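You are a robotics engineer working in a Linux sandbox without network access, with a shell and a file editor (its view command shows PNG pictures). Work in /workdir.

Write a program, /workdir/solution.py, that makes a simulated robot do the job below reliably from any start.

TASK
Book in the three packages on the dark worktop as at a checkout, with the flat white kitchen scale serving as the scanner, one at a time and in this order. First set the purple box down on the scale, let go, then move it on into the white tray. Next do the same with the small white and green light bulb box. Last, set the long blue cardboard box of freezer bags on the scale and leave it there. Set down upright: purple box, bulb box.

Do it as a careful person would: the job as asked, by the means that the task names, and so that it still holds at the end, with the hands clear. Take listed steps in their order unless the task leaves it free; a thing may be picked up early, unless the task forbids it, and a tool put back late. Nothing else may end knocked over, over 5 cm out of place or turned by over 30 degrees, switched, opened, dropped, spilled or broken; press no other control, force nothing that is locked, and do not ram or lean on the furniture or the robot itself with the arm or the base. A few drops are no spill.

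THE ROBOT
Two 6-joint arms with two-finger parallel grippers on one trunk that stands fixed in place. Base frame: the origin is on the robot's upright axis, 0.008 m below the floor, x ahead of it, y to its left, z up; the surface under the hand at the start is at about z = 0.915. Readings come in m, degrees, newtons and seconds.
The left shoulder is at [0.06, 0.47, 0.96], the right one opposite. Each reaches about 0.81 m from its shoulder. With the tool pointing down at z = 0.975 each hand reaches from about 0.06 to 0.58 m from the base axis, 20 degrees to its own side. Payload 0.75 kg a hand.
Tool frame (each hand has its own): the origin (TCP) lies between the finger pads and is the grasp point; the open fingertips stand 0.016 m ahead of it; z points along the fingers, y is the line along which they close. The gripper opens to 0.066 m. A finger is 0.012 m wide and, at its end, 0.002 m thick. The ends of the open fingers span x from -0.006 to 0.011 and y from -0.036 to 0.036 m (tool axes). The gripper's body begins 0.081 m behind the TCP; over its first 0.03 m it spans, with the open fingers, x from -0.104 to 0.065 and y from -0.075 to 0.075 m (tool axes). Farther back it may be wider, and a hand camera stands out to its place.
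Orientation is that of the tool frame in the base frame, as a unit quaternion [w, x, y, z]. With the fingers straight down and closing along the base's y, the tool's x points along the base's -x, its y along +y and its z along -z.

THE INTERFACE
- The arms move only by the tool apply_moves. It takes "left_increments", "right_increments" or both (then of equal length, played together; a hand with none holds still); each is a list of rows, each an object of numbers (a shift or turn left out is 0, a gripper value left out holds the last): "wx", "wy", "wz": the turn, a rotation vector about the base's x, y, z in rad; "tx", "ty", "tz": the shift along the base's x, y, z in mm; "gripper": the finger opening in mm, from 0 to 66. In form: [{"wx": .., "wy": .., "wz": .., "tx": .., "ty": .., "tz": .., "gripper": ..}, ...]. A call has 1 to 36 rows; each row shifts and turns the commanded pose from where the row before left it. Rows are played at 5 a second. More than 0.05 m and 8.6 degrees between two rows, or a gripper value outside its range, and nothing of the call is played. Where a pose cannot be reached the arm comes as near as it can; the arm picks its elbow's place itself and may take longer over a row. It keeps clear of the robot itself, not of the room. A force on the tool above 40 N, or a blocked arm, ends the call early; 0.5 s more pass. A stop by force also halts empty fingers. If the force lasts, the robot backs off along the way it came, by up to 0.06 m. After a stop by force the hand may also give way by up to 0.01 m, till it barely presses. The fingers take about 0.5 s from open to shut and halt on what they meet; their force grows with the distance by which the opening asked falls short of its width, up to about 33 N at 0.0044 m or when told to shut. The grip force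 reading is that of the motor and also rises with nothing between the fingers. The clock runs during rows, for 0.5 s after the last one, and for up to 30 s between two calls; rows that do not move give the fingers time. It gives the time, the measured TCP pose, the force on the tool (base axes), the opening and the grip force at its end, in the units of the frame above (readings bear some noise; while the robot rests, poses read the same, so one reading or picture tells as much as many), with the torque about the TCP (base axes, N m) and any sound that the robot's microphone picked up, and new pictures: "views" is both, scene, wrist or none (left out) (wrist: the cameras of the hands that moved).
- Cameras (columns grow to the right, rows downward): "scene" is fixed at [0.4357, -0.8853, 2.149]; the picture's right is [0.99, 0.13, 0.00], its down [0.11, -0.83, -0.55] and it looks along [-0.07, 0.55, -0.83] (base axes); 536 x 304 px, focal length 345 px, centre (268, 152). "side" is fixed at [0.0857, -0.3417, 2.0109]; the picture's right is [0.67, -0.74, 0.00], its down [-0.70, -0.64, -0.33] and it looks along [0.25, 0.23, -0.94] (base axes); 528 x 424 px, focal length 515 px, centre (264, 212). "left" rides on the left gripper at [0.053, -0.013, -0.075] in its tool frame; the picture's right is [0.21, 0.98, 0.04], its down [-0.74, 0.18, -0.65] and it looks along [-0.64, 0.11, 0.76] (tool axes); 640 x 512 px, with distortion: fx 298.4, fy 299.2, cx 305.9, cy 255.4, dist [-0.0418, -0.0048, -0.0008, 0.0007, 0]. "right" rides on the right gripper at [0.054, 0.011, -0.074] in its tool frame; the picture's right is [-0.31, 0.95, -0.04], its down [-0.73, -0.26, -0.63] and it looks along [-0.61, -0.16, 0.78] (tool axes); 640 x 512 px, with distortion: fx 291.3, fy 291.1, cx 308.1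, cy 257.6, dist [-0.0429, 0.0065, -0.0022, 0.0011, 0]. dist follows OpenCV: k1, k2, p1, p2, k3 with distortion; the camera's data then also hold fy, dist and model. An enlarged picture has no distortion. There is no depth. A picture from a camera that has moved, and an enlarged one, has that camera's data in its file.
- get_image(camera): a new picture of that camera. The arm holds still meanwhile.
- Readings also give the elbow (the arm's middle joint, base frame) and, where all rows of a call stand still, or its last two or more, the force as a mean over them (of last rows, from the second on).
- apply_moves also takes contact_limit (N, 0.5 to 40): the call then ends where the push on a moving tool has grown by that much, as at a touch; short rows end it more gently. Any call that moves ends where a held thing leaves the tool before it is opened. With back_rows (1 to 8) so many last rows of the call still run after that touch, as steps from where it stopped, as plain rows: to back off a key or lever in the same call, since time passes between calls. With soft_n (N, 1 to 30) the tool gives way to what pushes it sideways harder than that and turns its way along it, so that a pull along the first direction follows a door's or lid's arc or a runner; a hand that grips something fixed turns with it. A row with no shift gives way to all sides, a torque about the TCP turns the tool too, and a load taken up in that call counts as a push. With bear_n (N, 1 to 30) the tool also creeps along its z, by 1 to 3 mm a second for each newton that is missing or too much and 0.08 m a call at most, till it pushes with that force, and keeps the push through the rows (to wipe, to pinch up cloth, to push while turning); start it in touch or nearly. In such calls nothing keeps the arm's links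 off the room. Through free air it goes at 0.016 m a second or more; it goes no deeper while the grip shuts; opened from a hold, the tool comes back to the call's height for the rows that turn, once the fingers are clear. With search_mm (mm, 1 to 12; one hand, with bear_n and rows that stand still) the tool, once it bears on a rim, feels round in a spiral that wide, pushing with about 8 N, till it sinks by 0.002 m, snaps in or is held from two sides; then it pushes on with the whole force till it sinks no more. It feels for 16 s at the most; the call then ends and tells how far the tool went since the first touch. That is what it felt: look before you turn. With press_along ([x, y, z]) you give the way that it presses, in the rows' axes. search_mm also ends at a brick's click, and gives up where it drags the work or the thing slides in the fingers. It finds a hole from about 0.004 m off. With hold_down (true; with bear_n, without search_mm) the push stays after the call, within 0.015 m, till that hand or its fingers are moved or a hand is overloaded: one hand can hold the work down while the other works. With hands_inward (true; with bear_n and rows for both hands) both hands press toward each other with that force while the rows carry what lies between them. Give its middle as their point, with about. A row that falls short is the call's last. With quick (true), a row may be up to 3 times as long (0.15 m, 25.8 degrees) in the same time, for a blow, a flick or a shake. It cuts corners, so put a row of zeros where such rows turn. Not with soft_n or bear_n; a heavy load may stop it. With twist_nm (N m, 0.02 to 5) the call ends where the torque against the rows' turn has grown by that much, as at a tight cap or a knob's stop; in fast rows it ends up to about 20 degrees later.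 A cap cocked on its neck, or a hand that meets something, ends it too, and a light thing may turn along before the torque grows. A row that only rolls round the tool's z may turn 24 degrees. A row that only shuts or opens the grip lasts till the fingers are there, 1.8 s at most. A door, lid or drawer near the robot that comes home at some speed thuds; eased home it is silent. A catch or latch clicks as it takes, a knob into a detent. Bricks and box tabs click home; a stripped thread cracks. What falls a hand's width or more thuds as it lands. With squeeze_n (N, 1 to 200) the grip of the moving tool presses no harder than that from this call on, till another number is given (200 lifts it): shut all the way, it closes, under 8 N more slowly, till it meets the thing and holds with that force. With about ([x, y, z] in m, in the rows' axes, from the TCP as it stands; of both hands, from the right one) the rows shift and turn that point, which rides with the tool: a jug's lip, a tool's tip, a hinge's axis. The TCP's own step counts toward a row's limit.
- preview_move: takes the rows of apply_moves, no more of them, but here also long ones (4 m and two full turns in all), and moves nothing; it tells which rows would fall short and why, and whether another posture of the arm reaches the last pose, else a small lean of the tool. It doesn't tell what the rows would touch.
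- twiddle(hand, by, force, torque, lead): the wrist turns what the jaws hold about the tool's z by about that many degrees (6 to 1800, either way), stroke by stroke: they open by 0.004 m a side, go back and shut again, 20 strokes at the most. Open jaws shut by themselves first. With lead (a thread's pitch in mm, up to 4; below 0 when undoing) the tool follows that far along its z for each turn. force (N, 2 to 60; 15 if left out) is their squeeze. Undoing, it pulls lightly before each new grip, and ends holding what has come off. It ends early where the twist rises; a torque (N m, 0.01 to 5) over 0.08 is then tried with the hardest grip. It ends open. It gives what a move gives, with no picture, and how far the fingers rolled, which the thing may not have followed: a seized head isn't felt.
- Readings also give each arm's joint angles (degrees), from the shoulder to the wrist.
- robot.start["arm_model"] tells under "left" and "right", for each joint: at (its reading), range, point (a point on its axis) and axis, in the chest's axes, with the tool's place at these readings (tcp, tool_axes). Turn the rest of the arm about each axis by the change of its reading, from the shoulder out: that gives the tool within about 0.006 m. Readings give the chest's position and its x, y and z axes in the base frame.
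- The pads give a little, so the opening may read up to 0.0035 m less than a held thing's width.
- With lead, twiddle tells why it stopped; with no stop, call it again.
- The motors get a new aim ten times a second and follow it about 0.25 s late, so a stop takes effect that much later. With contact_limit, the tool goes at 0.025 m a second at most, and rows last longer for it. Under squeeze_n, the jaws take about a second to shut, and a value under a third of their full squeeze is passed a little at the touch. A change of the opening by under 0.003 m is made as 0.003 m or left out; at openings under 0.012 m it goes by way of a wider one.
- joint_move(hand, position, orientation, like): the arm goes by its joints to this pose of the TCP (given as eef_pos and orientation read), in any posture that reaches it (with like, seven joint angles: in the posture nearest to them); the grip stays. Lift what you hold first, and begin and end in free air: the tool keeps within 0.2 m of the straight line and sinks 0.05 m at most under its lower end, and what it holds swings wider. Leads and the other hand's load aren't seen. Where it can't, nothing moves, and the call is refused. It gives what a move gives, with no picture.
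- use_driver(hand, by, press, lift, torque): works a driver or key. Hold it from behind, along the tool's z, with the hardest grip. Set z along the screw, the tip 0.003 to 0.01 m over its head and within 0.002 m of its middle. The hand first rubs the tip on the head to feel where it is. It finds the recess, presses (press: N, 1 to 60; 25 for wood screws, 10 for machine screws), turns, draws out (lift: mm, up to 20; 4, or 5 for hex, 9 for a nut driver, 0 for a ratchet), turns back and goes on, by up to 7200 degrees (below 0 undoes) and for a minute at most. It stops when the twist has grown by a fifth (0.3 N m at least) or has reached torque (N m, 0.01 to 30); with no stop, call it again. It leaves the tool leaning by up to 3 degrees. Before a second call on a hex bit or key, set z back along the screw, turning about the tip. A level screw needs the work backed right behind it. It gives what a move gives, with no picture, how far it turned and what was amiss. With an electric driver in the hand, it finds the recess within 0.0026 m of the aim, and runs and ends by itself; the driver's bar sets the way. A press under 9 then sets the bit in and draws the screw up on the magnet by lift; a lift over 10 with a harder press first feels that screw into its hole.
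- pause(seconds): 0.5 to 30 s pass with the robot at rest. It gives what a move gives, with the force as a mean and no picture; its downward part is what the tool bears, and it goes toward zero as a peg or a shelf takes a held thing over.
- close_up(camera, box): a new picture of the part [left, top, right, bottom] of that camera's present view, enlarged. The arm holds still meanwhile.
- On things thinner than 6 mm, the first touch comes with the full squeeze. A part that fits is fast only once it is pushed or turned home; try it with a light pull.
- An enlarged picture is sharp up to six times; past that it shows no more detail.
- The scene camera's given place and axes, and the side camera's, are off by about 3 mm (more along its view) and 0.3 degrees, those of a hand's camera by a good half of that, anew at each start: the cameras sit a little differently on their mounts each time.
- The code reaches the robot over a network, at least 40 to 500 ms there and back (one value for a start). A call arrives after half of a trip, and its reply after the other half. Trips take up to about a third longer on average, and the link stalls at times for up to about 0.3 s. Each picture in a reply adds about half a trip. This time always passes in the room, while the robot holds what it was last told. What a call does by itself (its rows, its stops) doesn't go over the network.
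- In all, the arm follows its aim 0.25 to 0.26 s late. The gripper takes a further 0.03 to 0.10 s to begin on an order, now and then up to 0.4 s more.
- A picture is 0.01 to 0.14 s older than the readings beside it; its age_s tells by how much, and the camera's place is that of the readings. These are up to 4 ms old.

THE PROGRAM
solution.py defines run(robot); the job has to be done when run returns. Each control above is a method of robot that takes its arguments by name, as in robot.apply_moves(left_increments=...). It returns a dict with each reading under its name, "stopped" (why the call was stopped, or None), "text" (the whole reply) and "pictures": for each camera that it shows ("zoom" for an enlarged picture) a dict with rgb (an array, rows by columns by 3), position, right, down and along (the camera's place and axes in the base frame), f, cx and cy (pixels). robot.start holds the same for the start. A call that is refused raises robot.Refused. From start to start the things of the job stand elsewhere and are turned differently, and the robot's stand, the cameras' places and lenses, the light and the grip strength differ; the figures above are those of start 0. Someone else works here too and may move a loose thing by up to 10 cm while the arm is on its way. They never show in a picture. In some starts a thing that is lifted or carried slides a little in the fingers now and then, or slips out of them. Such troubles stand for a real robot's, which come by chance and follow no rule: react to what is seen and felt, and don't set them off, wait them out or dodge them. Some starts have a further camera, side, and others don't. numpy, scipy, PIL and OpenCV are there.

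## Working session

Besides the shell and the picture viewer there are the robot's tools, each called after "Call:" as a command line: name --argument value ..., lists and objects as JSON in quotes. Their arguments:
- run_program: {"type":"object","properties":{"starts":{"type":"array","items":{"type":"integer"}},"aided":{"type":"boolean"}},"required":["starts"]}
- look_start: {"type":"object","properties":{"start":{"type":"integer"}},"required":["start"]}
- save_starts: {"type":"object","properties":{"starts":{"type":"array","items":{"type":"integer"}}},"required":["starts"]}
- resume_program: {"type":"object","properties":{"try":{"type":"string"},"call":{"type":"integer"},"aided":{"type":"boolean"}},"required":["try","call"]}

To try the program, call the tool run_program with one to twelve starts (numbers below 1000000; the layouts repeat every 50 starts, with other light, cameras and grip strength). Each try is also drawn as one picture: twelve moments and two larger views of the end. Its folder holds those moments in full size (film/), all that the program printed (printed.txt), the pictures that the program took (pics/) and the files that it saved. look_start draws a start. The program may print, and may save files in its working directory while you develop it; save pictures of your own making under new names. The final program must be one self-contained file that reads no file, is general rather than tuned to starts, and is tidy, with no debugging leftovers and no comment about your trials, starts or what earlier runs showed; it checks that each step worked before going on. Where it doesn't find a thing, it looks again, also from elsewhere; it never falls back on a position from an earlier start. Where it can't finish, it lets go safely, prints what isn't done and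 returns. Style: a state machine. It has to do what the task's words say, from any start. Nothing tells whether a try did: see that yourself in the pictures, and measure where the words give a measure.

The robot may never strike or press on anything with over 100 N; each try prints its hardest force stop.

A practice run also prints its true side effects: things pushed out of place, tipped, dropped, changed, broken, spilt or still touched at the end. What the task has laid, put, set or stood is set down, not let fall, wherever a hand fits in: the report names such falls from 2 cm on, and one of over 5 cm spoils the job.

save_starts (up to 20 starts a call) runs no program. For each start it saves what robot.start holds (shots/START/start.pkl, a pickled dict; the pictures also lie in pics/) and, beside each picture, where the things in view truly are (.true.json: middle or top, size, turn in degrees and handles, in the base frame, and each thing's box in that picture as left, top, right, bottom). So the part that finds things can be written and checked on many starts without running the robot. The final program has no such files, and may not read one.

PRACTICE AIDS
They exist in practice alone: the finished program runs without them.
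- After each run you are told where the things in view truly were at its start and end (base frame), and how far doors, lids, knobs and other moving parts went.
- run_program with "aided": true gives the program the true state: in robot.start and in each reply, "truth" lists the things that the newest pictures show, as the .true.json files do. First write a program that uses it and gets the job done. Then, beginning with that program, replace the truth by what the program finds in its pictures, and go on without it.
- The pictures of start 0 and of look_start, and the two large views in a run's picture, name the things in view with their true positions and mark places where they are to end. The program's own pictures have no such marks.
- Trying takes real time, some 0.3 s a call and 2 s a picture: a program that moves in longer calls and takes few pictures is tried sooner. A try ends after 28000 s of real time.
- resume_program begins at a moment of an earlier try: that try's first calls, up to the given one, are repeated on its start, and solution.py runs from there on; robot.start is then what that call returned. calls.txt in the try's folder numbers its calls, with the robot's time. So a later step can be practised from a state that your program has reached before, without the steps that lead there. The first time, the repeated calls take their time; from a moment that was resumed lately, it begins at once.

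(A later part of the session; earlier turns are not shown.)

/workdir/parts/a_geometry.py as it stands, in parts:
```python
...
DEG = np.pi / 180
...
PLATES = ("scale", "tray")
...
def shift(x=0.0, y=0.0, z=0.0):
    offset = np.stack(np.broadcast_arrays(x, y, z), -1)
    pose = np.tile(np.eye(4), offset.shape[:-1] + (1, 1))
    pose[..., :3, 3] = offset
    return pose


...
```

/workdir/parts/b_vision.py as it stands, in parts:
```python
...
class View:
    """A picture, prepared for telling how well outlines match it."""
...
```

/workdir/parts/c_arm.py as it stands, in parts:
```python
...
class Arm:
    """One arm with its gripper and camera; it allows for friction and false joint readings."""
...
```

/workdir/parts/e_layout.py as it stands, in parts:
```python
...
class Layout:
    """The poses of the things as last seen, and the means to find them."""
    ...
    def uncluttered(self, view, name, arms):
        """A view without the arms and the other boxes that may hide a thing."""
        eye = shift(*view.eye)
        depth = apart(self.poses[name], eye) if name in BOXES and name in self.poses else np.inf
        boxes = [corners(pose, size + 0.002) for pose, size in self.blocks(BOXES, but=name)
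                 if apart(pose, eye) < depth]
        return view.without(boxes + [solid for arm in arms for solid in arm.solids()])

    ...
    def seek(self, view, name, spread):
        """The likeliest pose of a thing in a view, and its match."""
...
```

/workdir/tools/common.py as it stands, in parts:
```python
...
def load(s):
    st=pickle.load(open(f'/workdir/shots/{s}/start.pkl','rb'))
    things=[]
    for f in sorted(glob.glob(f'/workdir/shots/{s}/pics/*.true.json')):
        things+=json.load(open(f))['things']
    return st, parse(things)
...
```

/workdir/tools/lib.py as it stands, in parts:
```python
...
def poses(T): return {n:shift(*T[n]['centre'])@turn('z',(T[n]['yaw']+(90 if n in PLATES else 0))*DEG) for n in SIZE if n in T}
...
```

```bash
cd /workdir && cat parts/e_layout.py parts/f_job.py parts/z_dev.py
```

```text
# ---------------------------------------------------------------- where things are

SURE, FAIR = 0.55, 0.42  # matches that need no second look, and that will do after one
LYING = {"purple": [turn("x", np.pi / 2), turn("y", np.pi / 2)],
         "bulb": [turn("y", np.pi / 2)], "blue": [turn("x", np.pi / 2)]}


def like(pose, model, name):
    """Of the poses in which a thing looks the same, the one turned most like a model."""
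    count = {"bulb": 4, "scale": 1}.get(name, 2)
    twins = pose @ turn("z", np.arange(count) * 2 * np.pi / count)
    return twins[np.argmin(norm(step_between(model, twins)[:, 3:], axis=1))]


class Layout:
    """The poses of the things as last seen, and the means to find them."""

    def __init__(self, robot, arms):
        self.robot, self.arms, self.poses = robot, arms, {}
        pictures = robot.start["pictures"]
        self.cameras = {name: View(pictures[name]) for name in ("side", "scene") if name in pictures}

    def blocks(self, names, but=None):
        return [(self.poses[name], SIZE[name]) for name in names if name in self.poses and name != but]

    def seated(self, poses, name):
        """The poses, raised or lowered so that the thing rests on what is under it."""
        ground = np.full(poses.shape[:-2], WORKTOP)
        for plate in PLATES if name in BOXES else ():
            if plate in self.poses:
                place = np.abs((inv(self.poses[plate]) @ poses)[..., :2, 3])
                ground = np.where((place < SIZE[plate][:2] / 2).all(-1),
                                  self.poses[plate][2, 3] + BED[plate][0][2], ground)
        return shift(z=ground + reach_down(poses, name) - poses[..., 2, 3]) @ poses

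    def candidates(self, name, attitude, area=WORK_AREA):
        """Poses that a thing may have within an area, resting on one of its faces."""
        span = 180 if attitude[2, 2] < 0.5 else 45 if name == "bulb" else 90
        x, y, heading = grid(np.arange(*area[:, 0], 0.012), np.arange(*area[:, 1], 0.012),
                             np.arange(-span, span, 9 if SIZE[name].max() > 0.15 else 15) * DEG)
        poses = shift(x, y, WORKTOP) @ turn("z", heading) @ attitude
        if name == "tray" and "scale" in self.poses:
            poses = poses[np.abs(apart(poses, self.poses["scale"]) - 0.32) < 0.16]
        return self.seated(poses, name)

    def uncluttered(self, view, name, arms):
        """A view without the arms and the other boxes that may hide a thing."""
        eye = shift(*view.eye)
        depth = apart(self.poses[name], eye) if name in BOXES and name in self.poses else np.inf
        boxes = [corners(pose, size + 0.002) for pose, size in self.blocks(BOXES, but=name)
                 if apart(pose, eye) < depth]
        return view.without(boxes + [solid for arm in arms for solid in arm.solids()])

    def close_up(self, camera, points):
        """A fixed camera's enlarged view of the part of its picture that holds the points."""
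        whole = self.cameras[camera]
        pixels, limit = whole.project(points), np.array(whole.free.shape[::-1])
        low = np.clip(pixels.min(0), 0, limit - 40)
        high = np.clip(pixels.max(0), low + 40, limit)
        reply = self.robot.close_up(camera=camera, box=np.r_[low, high].astype(int).tolist())
        return View(reply["pictures"]["zoom"])

    def seek(self, view, name, spread):
        """The likeliest pose of a thing in a view, and its match."""
        fits = [view.search(name, self.candidates(name, np.eye(4)), spread)]
        if name in self.poses:
            fits.append(view.fit(FINE[name], self.seated(self.poses[name], name), spread))
        if max(match for _, match in fits) < SURE:
            fits += [view.search(name, self.candidates(name, attitude), spread)
                     for attitude in LYING.get(name, [])]
        return max(fits, key=lambda fit: self.belief(name, *fit))

    def belief(self, name, pose, match):
        """A match, weighed by how likely the thing is to be at that pose at all."""
        if name in self.poses:
            last = self.poses[name]
            if apart(pose, last) < 0.02 and norm(step_between(last, like(pose, last, name))[3:]) < 0.2:
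                return match + 0.1
        return match - 0.08 * (pose[2, 2] < 0.5)

    def note(self, name, pose):
        self.poses[name] = like(pose, self.poses.get(name, np.eye(4)), name)

    def survey(self, names):
        """Find things with the fixed cameras, and return those that did not show."""
        missing, spread = list(names), [0.008, 0.008, 0, 0, 0, 6 * DEG]
        area = corners(shift(*WORK_AREA.mean(0), WORKTOP + 0.05), np.r_[np.ptp(WORK_AREA, axis=0), 0.1])
        for camera in self.cameras:
            wide = self.close_up(camera, area) if missing else None
            for name in list(missing):
                pose, match = self.seek(self.uncluttered(wide, name, self.arms), name, spread)
                if self.belief(name, pose, match) < SURE:
                    near = self.close_up(camera, corners(pose, SIZE[name] + 0.1))
                    pose, match = self.uncluttered(near, name, self.arms).fit(FINE[name], pose, spread)
                if self.belief(name, pose, match) >= FAIR:
                    self.note(name, pose)
                    missing.remove(name)
        return missing

    def scan(self, arm, names):
        """Find things with a hand's camera, and return those that did not show."""
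        view, missing = arm.view(), []
        for name in names:
            pose, match = self.seek(self.uncluttered(view, name, []), name, np.repeat([0.01, 4 * DEG], 3))
            if self.belief(name, pose, match) >= FAIR:
                self.note(name, pose)
            else:
                missing.append(name)
        return missing

    def rests_on(self, name, plate):
        """Whether a box stands on the scale's pan or within the tray."""
        middle, half = BED[plate]
        pose = inv(self.poses[plate] @ shift(*middle)) @ self.poses[name]
        upright = name == "blue" or pose[2, 2] > np.cos(10 * DEG)
        if plate == "scale":
            return upright and (np.abs(pose[:2, 3]) < half - 0.02).all()
        return upright and (np.abs(corners(pose, SIZE[name])[:, :2]) < half + 0.008).all()


# ---------------------------------------------------------------- the state machine

ATTEMPTS = 7  # at one step
LOOKOUTS = [(0.27, 0.30, 1.16, 0), (0.25, 0.45, 1.16, 20), (0.27, 0.15, 1.16, -40)]  # x, y, z, heading


class Checkout:
    """Each state is a method that does its part, checks it and returns the next state.

    survey -> (search) -> decide -> (inspect) -> approach -> grasp -> carry -> set_down
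    -> release -> survey, and so on till `decide` finds nothing left to do. A state that
    meets Trouble leads to recover, and from there back to survey.
    """

    def __init__(self, robot):
        self.robot = robot
        self.right, self.left = self.arms = [Arm(robot, "right"), Arm(robot, "left")]
        self.layout = Layout(robot, self.arms)
        self.poses = self.layout.poses
        self.furniture = None
        self.steps = list(STEPS)
        self.attempts = Counter()
        self.missing, self.inspected = [], set()
        self.box = self.plate = self.plan = self.arm = None
        self.held = None  # the grip on the box while it is in the hand
        self.complaint = None

    def run(self):
        state = self.survey
        while state:
            try:
                state = state()
            except (Trouble, self.robot.Refused) as trouble:
                self.complaint = f"{state.__name__}: {trouble}"
                print(self.complaint)
                self.attempts["troubles"] += 1
                state = self.recover if self.attempts["troubles"] < 4 * ATTEMPTS else self.give_up

    # ---- helpers

    def planner(self, arm=None, but=None):
        """A planner that keeps clear of the room, the other hand and all boxes but one."""
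        fixed = self.furniture
        if fixed is None:
            ahead = max(0.45, apply(arm.pose, HAND_BALLS[:, :3])[:, 0].max() + 0.05)
            fixed = [(shift(z=WORKTOP - 0.36), (3, 3, 1)), (shift(ahead + 0.5), (1, 3, 4))]
        hands = [(other.pose @ shift(-0.025, 0, -0.1), (0.19, 0.15, 0.24))
                 for other in self.arms if arm and other is not arm]
        return Planner(fixed + hands, self.layout.blocks(BOXES, but), self.layout.blocks(PLATES))

    def travel(self, arm, goal):
        arm.follow(self.planner(arm).route(arm, goal), BRISK)
        if not arm.settle(goal, 0.015):
            raise Trouble(f"the {arm.name} hand did not get where it should")

    def park(self):
        for arm in self.arms:
            if apart(arm.pose, parking(arm)) > 0.03:
                self.travel(arm, parking(arm))

    def entry(self, back):
        """The tool's pose on its way onto the box, this far before the grip."""
        return self.poses[self.box] @ self.plan.grip @ shift(z=-back) @ self.plan.lean

    def sight(self, name, view, spread):
        """A thing's pose as the working hand's view shows it near its last one, or None."""
        view = self.layout.uncluttered(view, name, [])
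        fits = [view.fit(FINE[name], self.poses[name], np.repeat([spread, 3 * DEG], 3), slacks)
                for slacks in [(0.008, 0.004, 0.002, 0.001, 0.0005), (0.003, 0.002, 0.001, 0.0005)]]
        pose, match = max(fits, key=lambda fit: fit[1])
        return pose if match >= FAIR else None

    def take_bearings(self, name, view):
        """Sight a thing, and learn the arm's offsets from it unless it has been moved."""
        pose = self.sight(name, view, 0.01)
        if pose is None:
            return False
        from_tool = inv(self.arm.pose) @ pose
        step = step_between(pose, self.poses[name])
        if norm(step[:3]) < 0.035 and norm(step[3:]) < 10 * DEG:
            self.arm.learn(self.poses[name] @ inv(from_tool))
        if name in BOXES:
            self.poses[name] = self.arm.pose @ from_tool
        return True

    def check_grip(self):
        if not -0.006 < self.arm.gap - SIZE[self.box][1] < 0.004:
            raise Trouble(f"the {self.box} box is not in the fingers")

    def aloft(self, pose):
        """The tool's pose that holds the box over this pose, at carrying height."""
        foot = pose[2, 3] - reach_down(pose, self.box)
        return shift(z=WORKTOP + CARRY_HEIGHT - foot) @ pose @ self.held

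    def lower(self, goal):
        """Bring the tool down over a pose in small steps, till what is below bears the box."""
        arm, lag = self.arm, 0.0
        while arm.pose[2, 3] > goal[2, 3] - 0.03:
            height = arm.pose[2, 3]
            if height > goal[2, 3] + 0.016 and lag < 0.002:
                stride, above = 0.007, shift(z=height - goal[2, 3]) @ goal
            else:
                stride, above = 0.004, arm.pose
            arm.move(shift(z=-stride) @ above)
            sunk = height - arm.pose[2, 3]
            lag = max(0.0, lag + 0.7 * stride - sunk)
            if lag > 0.006:
                arm.move(shift(z=0.0005) @ arm.pose)
                return
        raise Trouble(f"nothing bears the {self.box} box")

    def let_go(self):
        self.arm.grip(OPENING_MM)
        if self.arm.gap < OPENING_MM / 1000 - 0.003:
            raise Trouble("the fingers did not open")
        self.held = None

    def withdraw(self):
        """Draw the open hand back along its fingers, as far as the arm's joints allow."""
        start = self.arm.pose
        for back in (0.01, 0.025, 0.045, STANDOFF):
            if self.arm.joint_room(start @ shift(z=-back)).min() > -0.2:
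                self.arm.move(start @ shift(z=-back))

    # ---- states

    def survey(self):
        """With the hands out of the way, see where everything is."""
        self.park()
        self.missing = self.layout.survey(PLATES + ("purple", "blue", "bulb"))
        return self.search if self.missing else self.decide

    def search(self):
        """Look for what did not show from other places, with the hands' cameras too."""
        for (x, y, z, heading), arm in itertools.product(LOOKOUTS, self.arms):
            if self.missing:
                self.travel(arm, tool_pose([x, y * arm.side, z, heading * DEG * arm.side, 0, 0]))
                self.missing = self.layout.scan(arm, self.layout.survey(self.missing))
                self.park()
        if len(self.poses) < len(SIZE):
            self.complaint = "could not find: " + ", ".join(self.missing)
            return self.give_up
        return self.decide

    def decide(self):
        """Tick off the step that is seen to be done, and plan the next."""
        if self.furniture is None:
            self.furniture = furniture(self.poses["scale"], self.poses["tray"])
        if self.steps and self.layout.rests_on(*self.steps[0]):
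            print("done: {} box, {}".format(*self.steps.pop(0)))
        if not self.steps:
            self.steps = [step for step in dict(STEPS).items() if not self.layout.rests_on(*step)]
            if not self.steps:
                return None
        self.box, self.plate = name, plate = self.steps[0]
        self.attempts[name, plate] += 1
        if self.attempts[name, plate] > ATTEMPTS:
            return self.give_up
        planner = self.planner(but=name)
        ends, costs = spots(name, plate)
        places = self.poses[plate] @ ends
        costs += planner.box_cost(name, places)
        if (name, "tray") in self.steps[1:]:
            costs += np.minimum(planner.handover_cost(self.left, name, places, self.poses["tray"]), 20)
        self.plan = min((planner.transfer(arm, name, self.poses[name], self.poses[plate], ends, costs)
                         for arm in self.arms), key=lambda plan: plan.cost)
        if self.plan.grip is None:
            raise Trouble(f"no hand can take the {name} box to the {plate}")
        self.arm = self.plan.arm
        return self.approach if self.arm in self.inspected else self.inspect

    def inspect(self):
        """Hold the open hand over the white scale or tray, to calibrate its camera and arm."""
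        arm = self.arm
        self.inspected.add(arm)
        toward = (self.poses[self.plate] - arm.shoulder)[:2, 3]
        back, tilt = grid(np.arange(0.06, 0.25, 0.02), np.arange(0, 31, 5) * DEG)
        stands = (shift(*self.poses[self.plate][:3, 3]) @ turn("z", np.arctan2(toward[1], toward[0]))
                  @ shift(-back, 0, 0.16) @ turn("y", np.pi - tilt))
        aside = np.arctan2(back, 0.145) - tilt - 27 * DEG
        self.travel(arm, stands[np.argmin(self.planner(arm).hand_cost(arm, stands) + 20 * aside ** 2 + back)])
        picture = arm.picture()
        arm.find_fingertips(picture)
        self.take_bearings(self.plate, arm.view(picture))
        return self.approach

    def approach(self):
        """Bring the hand before the box, and make sure that the box is still there."""
        self.travel(self.arm, self.entry(STANDOFF))
        if not self.take_bearings(self.box, self.arm.view()):
            raise Trouble(f"the {self.box} box is not where it was")
        return self.grasp

    def grasp(self):
        """Line the fingertips up by sight, slide them over the box and shut them."""
        arm, size = self.arm, SIZE[self.box]
        backs = np.arange(0, STANDOFF, 0.001)
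        tips = FINGER_BALLS[:1] * [1, 0, 1, 1]
        mouth = backs[clearance(self.plan.grip @ shift(z=-backs), tips, [(np.eye(4), size)]) < 0.007][-1]
        tolerance = np.array([0.004, min(0.003, (OPENING_MM / 1000 - size[1]) / 6), 0.003])
        arm.move(self.entry(mouth + 0.008))
        for _ in range(4):
            arm.settle(self.entry(mouth), tolerance, tries=5)
            pose = self.sight(self.box, arm.view(), 0.004)
            if pose is None:
                raise Trouble(f"the {self.box} box is not where it was")
            self.poses[self.box] = pose
            if (arm.miss(self.entry(mouth)) < 1.3 * tolerance).all():
                break
        else:
            raise Trouble(f"the hand does not line up with the {self.box} box")
        for back in (mouth - 0.004, mouth - 0.012, mouth / 3, 0):
            arm.move(self.entry(back))
        if not arm.settle(self.entry(0), 0.004, tries=2):
            raise Trouble(f"the fingers do not go over the {self.box} box")
        arm.grip(0)
        self.check_grip()
        self.held = self.plan.grip
        return self.carry

    def carry(self):
        """Lift the box a little and take it over its spot."""
        arm = self.arm
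        arm.settle(self.aloft(arm.pose @ inv(self.held)), 0.004)
        self.check_grip()
        goal = self.aloft(self.poses[self.plate] @ self.plan.spot)
        arm.follow(self.planner(arm, but=self.box).route(arm, goal, self.box, self.held), STEADY)
        self.check_grip()
        return self.set_down

    def set_down(self):
        self.lower(self.poses[self.plate] @ self.plan.spot @ self.held)
        self.check_grip()
        self.poses[self.box] = self.poses[self.plate] @ self.plan.spot
        return self.release

    def release(self):
        self.let_go()
        self.withdraw()
        return self.survey

    def recover(self):
        """Set down what the hand still holds, open it and back off."""
        if self.arm:
            if self.held is not None and self.arm.gap > 0.02:
                self.lower(self.layout.seated(self.arm.pose @ inv(self.held), self.box) @ self.held)
            self.let_go()
            if self.arm.pose[2, 3] < WORKTOP + 0.17:
                self.withdraw()
        return self.survey

    def give_up(self):
        """Let go safely, clear the hands away and say what is left."""
        for action in (self.recover, self.park):
            try:
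                action()
            except (Trouble, self.robot.Refused) as trouble:
                print(trouble)
        left = "; ".join(f"{name} box to the {plate}" for name, plate in self.steps)
        print(f"Not done: {left or 'the last check'} ({self.complaint})")


def run(robot):
    Checkout(robot).run()


# ---- DEV ONLY
import pickle, time, traceback
LOG = []
def dbg(*a):
    LOG.append(dict(note=' '.join(str(x) for x in a)))
np.set_printoptions(precision=1, suppress=True, linewidth=190, floatmode='fixed', sign=' ')
class Tap:
    def __init__(s, robot):
        s._r = robot; s.Refused = robot.Refused; s.start = dict(robot.start)
        if DEV.get('noside'): s.start['pictures'] = {k: v for k, v in s.start['pictures'].items() if k != 'side'}
        LOG.append(dict(call='start', kw={}, r=s.start))
    def __getattr__(s, n):
        def f(**kw):
            r = getattr(s._r, n)(**kw); LOG.append(dict(call=n, kw=kw, r=r)); return r
        return f
def wrap(cls, name, after=None, before=None):
    old = getattr(cls, name)
    def new(self, *a, **k):
        if before: before(self, *a, **k)
        out = old(self, *a, **k)
        if after: after(self, out, *a, **k)
        return out
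    new.__name__ = name; setattr(cls, name, new)
def snap(s, tag):
    LOG.append(dict(state=tag, box=s.box, plate=s.plate, hand=s.arm and s.arm.name, pose=s.arm and s.arm.pose, poses=dict(s.poses), held=s.held, offsets=s.arm and s.arm.offsets, shift=s.arm and s.arm.camera_shift,
                    plan=s.plan and s.plan._replace(arm=None)._asdict(), t=time.process_time()))
for n in 'survey search decide inspect approach grasp lift carry set_down release recover give_up'.split():
    if hasattr(Checkout, n):
        def before(s, n=n):
            snap(s, n)
            if DEV.get('extra') and n in ('lift', 'carry', 'set_down', 'release'): s.arm.picture(); s.layout.close_up('scene', corners(s.arm.pose, .25))
        wrap(Checkout, n, before=before)
NAMES = {id(v): k for k, v in FINE.items()}
wrap(View, 'fit', lambda s, out, o, p, *a, **k: LOG.append(dict(fit=NAMES.get(id(o), 'tips'), guess=p, pose=out[0], match=out[1], matrix=s.matrix, eye=s.eye)))
def run(robot):
    c = Checkout(Tap(robot))
    try: c.run(); snap(c, 'end')
    except Exception: print(traceback.format_exc()[-900:])
    pickle.dump(LOG, open('log.pkl', 'wb'))
```

```bash
cd /workdir && cat tools/lib.py tools/an.py tools/t_plan.py tools/t_search.py tools/fing.py; ls shots | head -60; ls runs/009_start15 runs/009_start3; df -h /workdir; free -m
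```

```text
import sys,time,glob; sys.path+=['/workdir/tools']
from mont import *
exec(''.join(open(f).read() for f in sorted(glob.glob('/workdir/parts/[a-y]_*.py'))))
np.set_printoptions(precision=1,suppress=True,linewidth=190,floatmode='fixed',sign=' ')
def poses(T): return {n:shift(*T[n]['centre'])@turn('z',(T[n]['yaw']+(90 if n in PLATES else 0))*DEG) for n in SIZE if n in T}
def undist(p):
    K=np.array([[p['f'],0,p['cx']-.5],[0,p.get('fy',p['f']),p['cy']-.5],[0,0,1]]); rgb=np.ascontiguousarray(p['rgb'])
    if p.get('dist') is not None: rgb=cv2.undistort(rgb,K,np.array(p['dist'],float))
    return rgb[:,:,::-1].copy()
def draw(im,v,m,pose,col,k=1):
    eye=apply(inv(pose),v.eye[None])[0]; vis=np.maximum(((eye-m.starts)*m.left).sum(1),((eye-m.starts)*m.right).sum(1))>0
    for a,b in zip(v.project(apply(pose,m.starts[vis])),v.project(apply(pose,(m.starts*.3+.7*m.ends)[vis]))):
        a,b=(a+.5)*k-.5,(b+.5)*k-.5
        if np.abs(np.r_[a,b]).max()<3000: cv2.line(im,tuple((a*16).astype(int)),tuple((b*16).astype(int)),col,1,cv2.LINE_AA,4)
def toolpose(r,h):
    T=shift(*r[h+'_eef_pos']); T[:3,:3]=Rotation.from_quat(r[h+'_orientation'],scalar_first=True).as_matrix(); return T
exec(open('/workdir/tools/lib.py').read())
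def truthpose(t,n): return poses({n:t})[n]
def walk(run):
    T={}
    for e in pickle.load(open(run+'/log.pkl','rb')):
        if 'call' in e: e['fresh']=parse(e['r'].get('truth') or []); T.update(e['fresh'])
        yield e,T
if __name__=='__main__':
  run=sys.argv[1]; only=sys.argv[2].split(',') if sys.argv[2:] else None; boxes=sys.argv[3].split(',') if sys.argv[3:] else None; i=-1; st=None; last={}
  for e,T in walk(run):
    if 'state' in e: st=e
    i+='call' in e
    show=st and (not only or st['state'] in only or only==['all']) and (not boxes or st['box'] in boxes or f"{st['box']}>{st['plate']}" in boxes)
    if 'call' in e and e['call'] in('apply_moves','start'):
        h=[k for k in e['kw'] if 'incr' in k]; r=e['r']
        if h and show:
            h=h[0][:-11]; rows=e['kw'][h+'_increments']
            print(f'   {i} {h[0]} n{len(rows)} cmd',np.sum([[x.get(k,0) for k in('tx','ty','tz')] for x in rows],0),'got',(np.array(r[h+'_eef_pos'])-last[h+'_eef_pos'])*1000,'F',np.round(r[h+'_contact_force']).astype(int),r[h+'_finger_gap'],r['stopped'] or '',*[f'{k}:{v}' for k,v in r.items() if 'reach' in k or 'sound' in k])
        last=r
    if not show: continue
    if 'state' in e: print(e['state'],e['box'],e['plate'],e['hand'],*([e['offsets']*np.repeat([1/DEG,1000],[6,3]),e['shift'][:3,3]*1000] if e['state']=='grasp' else []))
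    if 'fit' in e:
        n=e['fit']; d=''
        if n in T: P=truthpose(T[n],n); d=step_between(P,like(e['pose'],P,n))*np.repeat([1000,1/DEG],3)
        print(f"      fit {n} {e['match']:.2f}",d)
    if 'call' in e and e['call'] in('get_image','close_up'):
        t=e['fresh'].get(st['box']); print('  ',i,e['call'],e['kw']['camera'],t and (t['centre'],t['yaw'],t.get('tilt')))
exec(open('tools/lib.py').read())
class R: pass
def at(arm,T): arm.readings={arm.name+'_eef_pos':T[:3,3],arm.name+'_orientation':Rotation.from_matrix(T[:3,:3]).as_quat(scalar_first=True)}
for s in map(int,sys.argv[1:]):
    st,T=load(s); P=poses(T)
    if len(P)<5: continue
    r=R(); r.start=st; A={h:Arm(r,h) for h in('left','right')}; F=furniture(P['scale'],P['tray']); o=''; t=time.time()
    def go(pl,arm,goal,*a):
        try: path=pl.route(arm,goal,*a)(np.linspace(0,1,60))
        except Trouble: at(arm,goal); return 'X'
        at(arm,goal); c=clearance(path,HAND_BALLS,pl.fixed+pl.loose)
        if a: c=np.minimum(c,clearance(path@inv(a[1]),foot_balls(a[0]),pl.fixed[1:]+pl.loose))
        return ('!' if c.min()<min(.008,c[0]-.003,c[-1]-.003) else '')+('^' if a and path[:,2,3].max()-path[0,2,3]>.01 else '')
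    for n,plate in STEPS:
        pl=Planner(F,[(P[k],SIZE[k]) for k in BOXES if k!=n]); pa=Planner(F,[(P[k],SIZE[k]) for k in BOXES]); e,c=spots(n,plate); c=c+pl.box_cost(n,P[plate]@e)
        if plate=='scale' and n!='blue': c=c+np.minimum(20,pl.handover_cost(A['left'],n,P[plate]@e,P['tray']))
        p=min((pl.transfer(a,n,P[n],P[plate],e,c) for a in A.values()),key=lambda p:p.cost)
        if p.grip is None: o+=' NONE'; break
        a=p.arm; at(a,parking(a)); G=P[n]@p.grip; D=P[plate]@p.spot; v=tool_values(a,G); w=tool_values(a,D@p.grip)
        x=go(pa,a,G@shift(z=-STANDOFF)); at(a,shift(z=WORKTOP+CARRY_HEIGHT+SIZE[n][2]/2-P[n][2,3])@G); x+=go(pl,a,shift(z=WORKTOP+CARRY_HEIGHT+SIZE[n][2]/2-D[2,3])@D@p.grip,n,p.grip)
        P[n]=D; pa=Planner(F,[(P[k],SIZE[k]) for k in BOXES]); at(a,D@p.grip@shift(z=-STANDOFF)); x+=go(pa,a,parking(a))
        o+=f"|{p.cost:4.1f}{x:2s} t{v[5]/DEG:2.0f} o{abs((p.grip@shift(z=.008))[0,3])*100:.0f} {v[3]/DEG:4.0f}>{w[3]/DEG:3.0f}"
    print(f'{s:2d}',o,round(time.time()-t))
import sys,time; sys.path+=['tools']
from mont import *
exec(open('parts/a_geometry.py').read()+open('parts/b_vision.py').read())
def poses(T): return {n:shift(*T[n]['centre'])@turn('z',(T[n]['yaw']+(90 if n in PLATES else 0))*DEG) for n in SIZE if n in T}
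for s in map(int,sys.argv[2:]) if sys.argv[2:] else starts():
    st,T=load(s); P=poses(T); t=time.time(); v=View(st['pictures'][sys.argv[1]]); o=''
    for n in SIZE:
        if n not in P: o+=' '*4; continue
        sym={'bulb':90}.get(n,180)
        x,y,a=grid(np.arange(*WORK_AREA[:,0],.012),np.arange(*WORK_AREA[:,1],.012),np.arange(-sym/2,sym/2,{'bulb':15,'purple':12}.get(n,9))*DEG)
        p,sc=v.search(n,shift(x,y,WORKTOP+SIZE[n][2]/2)@turn('z',a),[.008,.008,0,0,0,6*DEG])
        d=step_between(P[n],p); bad=norm(d[:2])>.025
        o+=f"{'*' if bad else ' '}{sc*100:2.0f} "
    print(f'{s:2d}',o)
import sys,time; sys.path+=['tools','src']
from mont import *; from v0 import *
from scipy.optimize import least_squares
np.set_printoptions(precision=2,suppress=True,linewidth=170,floatmode='fixed',sign=' ')
V=[]
for s in starts():
    st,_=load(s)
    for h in('left','right'):
        T=shift(*st[h+'_eef_pos']); T[:3,:3]=Rotation.from_quat(st[h+'_orientation'],scalar_first=True).as_matrix()
        v=View(st['pictures'][h]); v.g=blur(v.rgb.astype('f4').mean(2),.8)/130; v.lines=v.log=None; v.T=T; v.gap=st[h+'_finger_gap']; V.append(v)
print(set(v.gap for v in V))
def poly(p,side):
    xa,xb,t,xc,yc,xd,yd,g=p[:8] if side<0 else p[8:]
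    P=np.array([(xd,33+yd,0),(xa,33+t,16),(xa,33+g,16),(xb,33+g,16),(xc,33+yc,0)])*[1,side,1]/1000
    return P
def segs(v,p,d):
    A=[];B=[];N=[]
    for side in(-1,1):
        q=v.project(apply(v.T,poly(p,side)+d/1000))
        for i in(0,2,3):
            t=q[i+1]-q[i]; t/=np.linalg.norm(t); A.append(q[i]);B.append(q[i+1]);N.append(np.array([t[1],-t[0]])*-side)
    return map(np.array,(A,B,N))
p=np.tile([7.5,-2,2,-7.5,1.5,11,9.,0],2); p0=p.copy(); D=np.zeros((len(V),3)); ts=np.linspace(.15,.85,8)
def prior(i,d):
    a=V[i].T[:3,:3].T@V[i].matrix[2,:3]; return .7*(d-.6*a*(a@d))
for it,rad in enumerate((12,8,5,3,3,3,3)):
    obs=[]
    for v,d in zip(V,D):
        A,B,N=segs(v,p,d); Q=A[:,None]+(B-A)[:,None]*ts[:,None]; o=np.arange(-rad,rad+.01,.25)
        X=(Q[:,:,None]+N[:,None,None]*o[:,None]).astype('f4').reshape(-1,len(o),2)
        g=np.gradient(cv2.remap(v.g,X[...,0],X[...,1],cv2.INTER_CUBIC),axis=1)*4
        k=g.argmax(1); obs.append((X[np.arange(len(k)),k].reshape(6,-1,2),np.repeat(np.clip(np.percentile(g.max(1).reshape(6,-1),20,axis=1)/.06-1,0,1)[:,None],8,1)))
    def r1(i,p,d):
        A,B,N=segs(V[i],p,d); return (((obs[i][0]-A[:,None])*N[:,None]).sum(2)*obs[i][1]).ravel()
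    for _ in range(4):
        p=least_squares(lambda p:np.r_[np.concatenate([r1(i,p,D[i]) for i in range(len(V))]),(p-p0)*np.tile([.1,.1,10,.1,.1,.1,.1,.1],2)],p,loss='soft_l1',f_scale=.5).x
        for i in range(len(V)): D[i]=least_squares(lambda d:np.r_[r1(i,p,d),prior(i,d)],D[i],loss='soft_l1',f_scale=.5).x
    good=np.array([o[1].mean()>.6 for o in obs]); print(good[0::2].sum(),good[1::2].sum(),D[good].mean(0),D[good].std(0)); m=D.mean(0); D-=m*(it<6)
    R=np.array([r1(i,p,D[i]) for i in range(len(V))]).reshape(len(V),6,-1)
    print(p,'mean',D[0::2].mean(0),D[1::2].mean(0),'sd',D.std(0),'res',np.abs(R).sum((0,2))/(R!=0).sum((0,2)))
ims=[]
for v,d in [x for x,g in zip(zip(V,D),good) if g]:
    c=v.project(apply(v.T,np.array([[0,0,.008]])))[0].astype(int); o=np.array([max(0,c[0]-180),max(0,c[1]-80)])
    im=cv2.resize((255*(v.rgb[o[1]:o[1]+160,o[0]:o[0]+360,::-1]/255)**.6).astype('u1'),None,fx=2.7,fy=2.7)
    for side in(-1,1):
        for q in v.project(apply(v.T,poly(p,side)+d/1000)): cv2.circle(im,tuple(((q-o+.5)*2.7).astype(int)),2,(0,255,0),-1)
    ims.append(im)
cv2.imwrite('v/a.png',mont(ims[:6],2,1600))
0
1
10
11
12
13
14
15
16
17
18
19
2
20
21
22
23
24
25
26
27
28
29
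3
30
31
32
33
34
35
36
37
38
39
4
5
6
7
8
9
runs/009_start15:
calls.txt
film
film.png
pics
printed.txt
solution.py

runs/009_start3:
calls.txt
film
film.png
log.pkl
pics
printed.txt
solution.py
Filesystem      Size  Used Avail Use% Mounted on
/dev/vda        252G  2.5G   79G   3% /
               total        used        free      shared  buff/cache   available
Mem:            3984         360        3146          13         704        3623
Swap:              0           0           0
```

View /workdir/start0/pics/000_side.png

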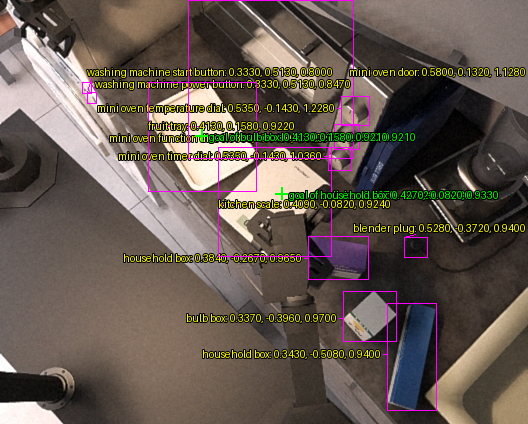

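View /workdir/start0/pics/000_scene.png

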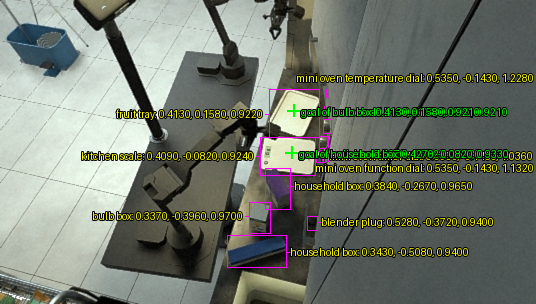

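```bash
cd /workdir && cat runs/009_start15/printed.txt; cut -c1-170 runs/009_start15/calls.txt | tail -60; ls runs/009_start15/pics | tail -20; cat tools/mont.py tools/common.py
```

```text
grasp: stopped in row 5 (right hand): the force on the tool passed its limit at 40 N (the readings are from after the stop); the commanded pose is now the measured one
approach: the purple box is not where it was
done: purple box, scale
done: purple box, tray
86 154.2 s apply_moves
87 155.8 s apply_moves
88 155.9 s get_image
89 156.1 s close_up
90 157.6 s apply_moves
91 158.8 s apply_moves
92 160.1 s apply_moves
93 161.3 s apply_moves
94 162.5 s apply_moves
95 163.5 s apply_moves
96 164.6 s apply_moves
97 165.6 s apply_moves
98 166.6 s apply_moves
99 167.6 s apply_moves
100 168.7 s apply_moves
101 169.7 s apply_moves
102 170.7 s apply_moves
103 170.8 s get_image
104 171.0 s close_up
105 172.9 s apply_moves
106 174.1 s apply_moves
107 175.6 s apply_moves
108 177.0 s apply_moves
109 178.6 s apply_moves
110 183.1 s apply_moves
111 183.2 s close_up
112 191.6 s apply_moves
113 191.7 s get_image
114 193.1 s apply_moves
115 194.3 s apply_moves
116 194.4 s get_image
117 195.7 s apply_moves
118 196.9 s apply_moves
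119 198.6 s apply_moves
120 200.0 s apply_moves
121 202.0 s apply_moves
122 202.2 s get_image
123 202.3 s close_up
124 204.4 s apply_moves
125 209.1 s apply_moves
126 209.3 s get_image
127 209.4 s close_up
128 210.5 s apply_moves
129 211.6 s apply_moves
130 212.6 s apply_moves
131 213.6 s apply_moves
132 214.6 s apply_moves
133 215.7 s apply_moves
134 216.7 s apply_moves
135 217.8 s apply_moves
136 217.9 s get_image
137 218.1 s close_up
138 220.8 s apply_moves
139 222.0 s apply_moves
140 223.6 s apply_moves
141 225.1 s apply_moves
142 226.7 s apply_moves
143 231.4 s apply_moves
144 232.9 s apply_moves
145 233.0 s close_up
134_zoom.json
134_zoom.png
136_right.json
136_right.png
140_right.json
140_right.png
146_right.json
146_right.png
147_zoom.json
147_zoom.png
151_right.json
151_right.png
152_zoom.json
152_zoom.png
162_right.json
162_right.png
163_zoom.json
163_zoom.png
172_zoom.json
172_zoom.png
import sys; sys.path.insert(0,'/workdir/tools')
from common import *
import cv2
def mont(ims,cols,w=None):
    H=max(i.shape[0] for i in ims); W=max(i.shape[1] for i in ims)
    rows=(len(ims)+cols-1)//cols
    out=np.zeros((rows*H,cols*W,3),np.uint8)
    for k,i in enumerate(ims):
        out[(k//cols)*H:(k//cols)*H+i.shape[0],(k%cols)*W:(k%cols)*W+i.shape[1]]=i
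    if w: out=cv2.resize(out,None,fx=w/out.shape[1],fy=w/out.shape[1],interpolation=cv2.INTER_AREA)
    return out
if __name__=='__main__':
    cam=sys.argv[1]; a,b=int(sys.argv[2]),int(sys.argv[3])
    ims=[]
    for s in range(a,b):
        st,T=load(s)
        im=np.ascontiguousarray(st['pictures'][cam]['rgb'][:,:,::-1])
        cv2.putText(im,str(s),(5,20),0,0.7,(0,255,255),2); ims.append(im)
    cv2.imwrite(f'/workdir/v/m_{cam}.png',mont(ims,3))
import pickle, json, glob, os, numpy as np
def load(s):
    st=pickle.load(open(f'/workdir/shots/{s}/start.pkl','rb'))
    things=[]
    for f in sorted(glob.glob(f'/workdir/shots/{s}/pics/*.true.json')):
        things+=json.load(open(f))['things']
    return st, parse(things)
def parse(things):
    T={}
    for t in things:
        n=t['name']
        if n=='household box':
            n='blue' if max(t['size'])>0.16 else 'purple'
        elif n=='bulb box': n='bulb'
        elif n=='fruit tray': n='traytop' if 'top' in t else 'tray'
        elif n=='kitchen scale': n='scale'
        elif n=='kitchen scale pan': n='pan'
        T[n]=t
    return T
def starts(): return sorted(int(d) for d in os.listdir('/workdir/shots'))
```

View /workdir/runs/009_start15/film.png

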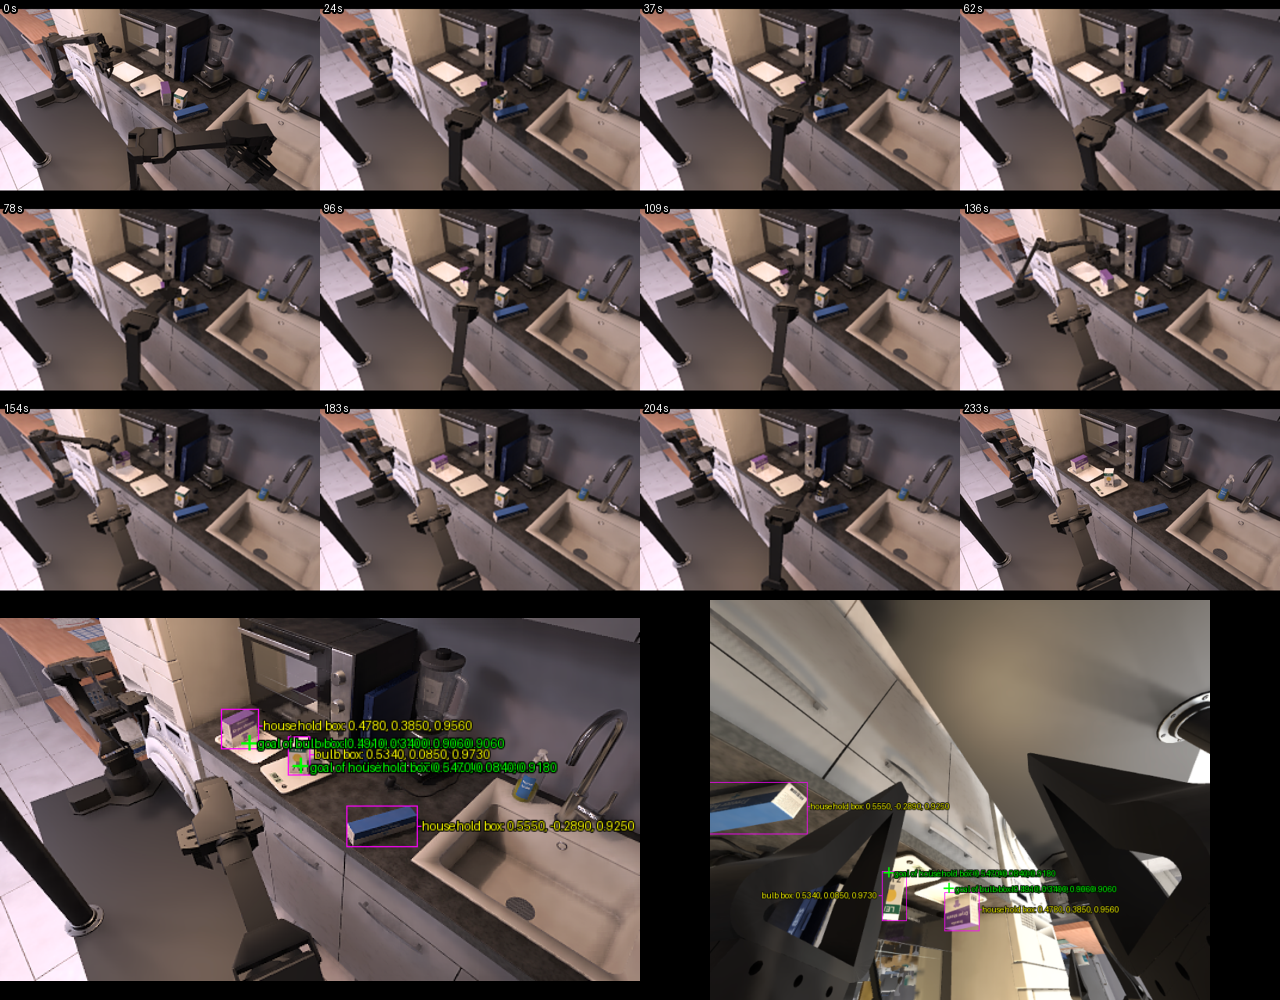

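```bash
cd /workdir && cat runs/009_start15/pics/172_zoom.json; cat > /tmp/t15.py <<'E'
exec(open('/workdir/tools/lib.py').read())
import resource, json
from PIL import Image
st,T=load(15); P=poses(T)
j=json.load(open('runs/009_start15/pics/172_zoom.json')); j['rgb']=np.array(Image.open('runs/009_start15/pics/172_zoom.png').convert('RGB')); print(j['rgb'].shape)
class R: start=st
r=R(); A=[Arm(r,h) for h in('right','left')]
L=Layout(r,[]); L.poses.update(P); L.poses['purple']=shift(.478,.385,.956); L.poses['bulb']=shift(.534,.085,.973)
v=View(j)
for n in PLATES+('purple','blue','bulb'):
    t=time.time(); p,m=L.seek(L.uncluttered(v,n,[]),n,[0.008, 0.008, 0, 0, 0, 6 * DEG]); print(n,p[:3,3]*1000,m,time.time()-t,resource.getrusage(0).ru_maxrss/1000)
E
python /tmp/t15.py; python - <<'E'
import pickle
for s in (0,2,3,4,5,14,20,21):
    L=pickle.load(open(f'/workdir/runs/009_start{s}/log.pkl','rb')); print(s,[round(e['t']) for e in L if 'state' in e][-1], sum('call' in e for e in L))
E
ls -la runs/009_start*/log.pkl; ls -la --time-style=full-iso runs/009_start15/ runs/009_start14 runs/009_start20
```

```text
{"position": [0.5811, 0.2089, 2.0576], "right": [-0.7176, 0.6965, 0.0], "down": [0.678, 0.6986, -0.2287], "along": [-0.1593, -0.1641, -0.9735], "f": 555.9, "cx": 264.0, "cy": 212.0, "age_s": 0.105}(424, 528, 3)
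scale [ 525.4   85.4  917.0] 0.7288975715637207 0.3053302764892578 175.672
tray [ 488.4  339.0  915.0] 0.8076756000518799 0.1717207431793213 175.672
purple [ 475.7  384.0  956.0] 0.5350601077079773 0.8144779205322266 182.82
blue [ 550.4 -286.5  933.0] 0.5013757348060608 0.7430119514465332 204.656
bulb [ 530.5   83.9  973.0] 0.3337947726249695 0.5697212219238281 204.656
0 57 183
2 67 206
3 12 82
4 65 206
5 88 289
14 65 186
20 61 200
21 58 191
-rw-r--r-- 1 agent agent 44635884 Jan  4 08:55 runs/009_start0/log.pkl
-rw-r--r-- 1 agent agent 44621871 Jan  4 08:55 runs/009_start14/log.pkl
-rw-r--r-- 1 agent agent 51733025 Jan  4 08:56 runs/009_start2/log.pkl
-rw-r--r-- 1 agent agent 48674423 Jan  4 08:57 runs/009_start20/log.pkl
-rw-r--r-- 1 agent agent 47649131 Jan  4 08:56 runs/009_start21/log.pkl
-rw-r--r-- 1 agent agent 20828820 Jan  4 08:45 runs/009_start3/log.pkl
-rw-r--r-- 1 agent agent 50685538 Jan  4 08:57 runs/009_start4/log.pkl
-rw-r--r-- 1 agent agent 60818497 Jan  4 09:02 runs/009_start5/log.pkl
runs/009_start14:
total 44972
drwxr-xr-x  4 agent agent     4096 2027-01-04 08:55:28.300599445 +0000 .
drwxr-xr-x 21 agent agent     4096 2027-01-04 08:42:06.856561131 +0000 ..
-rw-r--r--  1 agent agent     4130 1970-01-01 00:00:00.000000000 +0000 calls.txt
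drwxr-xr-x  2 agent agent     4096 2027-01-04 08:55:28.283562501 +0000 film
-rw-r--r--  1 agent agent  1342128 1970-01-01 00:00:00.000000000 +0000 film.png
-rw-r--r--  1 agent agent 44621871 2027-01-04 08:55:17.408598924 +0000 log.pkl
drwxr-xr-x  2 agent agent     4096 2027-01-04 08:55:17.300598919 +0000 pics
-rw-r--r--  1 agent agent      112 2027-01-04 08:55:17.388598923 +0000 printed.txt
-rw-r--r--  1 agent agent    52099 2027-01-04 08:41:42.737544113 +0000 solution.py

runs/009_start15/:
total 1480
drwxr-xr-x  4 agent agent    4096 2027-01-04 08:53:53.788594927 +0000 .
drwxr-xr-x 21 agent agent    4096 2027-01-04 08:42:06.856561131 +0000 ..
-rw-r--r--  1 agent agent    3220 1970-01-01 00:00:00.000000000 +0000 calls.txt
drwxr-xr-x  2 agent agent    4096 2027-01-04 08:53:53.772594926 +0000 film
-rw-r--r--  1 agent agent 1434011 1970-01-01 00:00:00.000000000 +0000 film.png
drwxr-xr-x  2 agent agent    4096 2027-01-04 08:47:14.407611439 +0000 pics
-rw-r--r--  1 agent agent     260 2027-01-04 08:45:58.512572206 +0000 printed.txt
-rw-r--r--  1 agent agent   52099 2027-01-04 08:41:16.866086642 +0000 solution.py

runs/009_start20:
total 48976
drwxr-xr-x  4 agent agent     4096 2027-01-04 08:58:18.580607586 +0000 .
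drwxr-xr-x 21 agent agent     4096 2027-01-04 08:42:06.856561131 +0000 ..
-rw-r--r--  1 agent agent     4467 1970-01-01 00:00:00.000000000 +0000 calls.txt
drwxr-xr-x  2 agent agent     4096 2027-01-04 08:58:18.560607585 +0000 film
-rw-r--r--  1 agent agent  1392573 1970-01-01 00:00:00.000000000 +0000 film.png
-rw-r--r--  1 agent agent 48674423 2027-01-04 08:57:55.536606484 +0000 log.pkl
drwxr-xr-x  2 agent agent     4096 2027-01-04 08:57:55.444606479 +0000 pics
-rw-r--r--  1 agent agent      112 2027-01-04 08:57:55.508606483 +0000 printed.txt
-rw-r--r--  1 agent agent    52099 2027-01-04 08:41:42.161868415 +0000 solution.py
```

```bash
cd /workdir && python tools/an.py runs/009_start3 carry,set_down,release,recover | head -60
```

```text
carry purple scale right
   18 get_image right ([0.442, -0.169, 0.948], 137.0, 0)
   19 close_up scene ([0.442, -0.169, 0.948], 137.0, 0)
   20 r n8 cmd [-0.5  0.4 64.1] got [  1.9   2.3  40.8] F [ 1  1 -9] 0.0488 
   21 r n36 cmd [-33.3 134.0 -23.9] got [-34.9 129.8  -5.5] F [-13 -14  -7] 0.0488 
   22 r n11 cmd [-9.1 36.5 -2.9] got [-8.1 36.1 -4.3] F [-16 -18  -8] 0.0488 
set_down purple scale right
   23 get_image right ([0.402, 0.002, 0.988], -93.0, 4)
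   24 close_up scene ([0.402, 0.002, 0.988], -93.0, 4)
   25 r n4 cmd [-4.7  1.7 11.1] got [-1.8  4.0 -9.6] F [ 15  16   1] 0.0488 
   26 r n2 cmd [-0.6  0.6 -5.1] got [-0.6  0.7 -3.5] F [ 18  19   2] 0.0488 
   27 r n2 cmd [ 0.0  0.2 -7.9] got [-0.5 -0.4 -5.1] F [ 15  17   3] 0.0488 
   28 r n2 cmd [  0.1   0.2 -10.6] got [ 0.2 -0.5 -2.7] F [ 11  11   4] 0.0488 
   29 r n2 cmd [  0.0   0.1 -12.7] got [-0.9  0.8 -0.6] F [ 4  2  7] 0.0488 
   30 r n2 cmd [-0.1 -0.1 -6.1] got [ 0.0  0.0 -0.2] F [ 10  10  15] 0.0488 
   31 r n2 cmd [-0.2 -0.1 -4.0] got [ 0.1  0.3 -0.1] F [  8   8  16] 0.0488 
   32 r n2 cmd [ 0.6  0.7  4.8] got [-0.2  0.0  0.1] F [ 2  0  9] 0.0488 
release purple scale right
   33 get_image right ([0.4, 0.007, 0.966], -93.0, 0)
   34 close_up scene ([0.4, 0.007, 0.966], -93.0, 0)
   35 r n5 cmd [ 0  0  0] got [-0.5 -0.7 -2.6] F [ 3  2  6] 0.0657 
   36 r n3 cmd [ 0.4 -9.3 26.0] got [ 0.9 -6.2  2.4] F [ 16  17   3] 0.0657 
   37 r n4 cmd [-1.2 -6.3 19.2] got [-1.5 -6.6 18.2] F [ 9 11 -1] 0.0657 
   38 r n4 cmd [ 1.8 -8.3 22.7] got [ 2.7 -8.0 21.6] F [ 0  1 -8] 0.0657 
   39 r n5 cmd [ -2.2 -14.8  17.7] got [ -1.7 -13.7  19.3] F [ 3  5 -5] 0.0657 
carry purple tray left
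   56 get_image left ([0.399, 0.007, 0.966], -93.0, 0)
   57 close_up scene ([0.399, 0.007, 0.966], -93.0, 0)
   58 l n5 cmd [-1.0  0.2 52.7] got [ 0.7 -1.8 28.9] F [ 1 -1 -8] 0.0488 
   59 l n35 cmd [-76.3 310.7 -21.9] got [-78.0 308.4  -0.3] F [10 -9  1] 0.0488 
set_down purple tray left
   60 get_image left ([0.332, 0.318, 1.004], 4.0, 3)
   61 close_up scene ([0.332, 0.318, 1.004], 4.0, 3)
   62 l n3 cmd [ 1.8 -2.7 -6.7] got [ 1.5 -1.3 -6.3] F [  8 -10   3] 0.0488 
   63 l n3 cmd [  1.1   0.2 -13.7] got [-0.2  1.2 -5.5] F [-1 -1  7] 0.0488 
   64 l n3 cmd [-0.4 -1.4 -6.8] got [ 0.7 -0.2 -7.6] F [ 1  1  6] 0.0488 
   65 l n3 cmd [-0.7  0.2 -6.9] got [-1.5  0.1 -7.5] F [ 2 -1  5] 0.0488 
   66 l n3 cmd [ 1.5  1.8 -6.9] got [ 1.2  1.5 -7.1] F [ 0  1  6] 0.0488 
   67 l n2 cmd [-0.1  0.2 -3.9] got [ 0.1 -0.5 -3.0] F [-1  0  7] 0.0488 
   68 l n2 cmd [-0.1  0.2 -3.9] got [-0.1  0.6 -4.0] F [ 0  1  6] 0.0488 
   69 l n2 cmd [-0.1  0.2 -3.9] got [-0.4  0.2 -3.8] F [ 0  1  5] 0.0488 
   70 l n2 cmd [-0.1  0.2 -3.9] got [ 0.4 -0.4 -3.7] F [-1  0  6] 0.0488 
   71 l n2 cmd [-0.1  0.2 -3.9] got [ 1.0  0.2 -1.0] F [ 0 -3 13] 0.0488 
   72 l n2 cmd [-0.1  0.2 -3.9] got [ 1.6 -0.4 -1.0] F [ 0 -2 16] 0.0488 
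   73 l n2 cmd [-0.1  0.2 -3.9] got [ 0.2  0.5 -1.8] F [-2 -1 18] 0.0488 
   74 l n2 cmd [-0.1  0.2 -3.9] got [ 0.3  0.3 -1.8] F [-2  1 20] 0.0488 
   75 l n2 cmd [-0.1  0.2 -3.9] got [ 0.4  0.2 -3.7] F [-3  2 20] 0.0488 
   76 l n2 cmd [-0.1  0.2 -3.9] got [ 0.1  0.2 -2.7] F [-2  0 22] 0.0489 
   77 l n2 cmd [-0.1  0.2 -3.9] got [-0.1  0.1 -4.8] F [-2  1 20] 0.0488 
   78 l n2 cmd [-0.1  0.2 -3.9] got [ 0.1  0.1 -3.6] F [-3  1 22] 0.0489 
   79 l n2 cmd [-0.1  0.2 -3.9] got [-0.2  0.1 -4.2] F [-2  1 21] 0.049 
   80 l n2 cmd [-0.1  0.2 -3.9] got [-0.6 -0.1 -5.8] F [  1   1  22] 0.0495 
recover purple tray left
recover purple tray left
recover purple tray left
recover purple tray left
recover purple tray left
recover purple tray left
recover purple tray left
recover purple tray left
```

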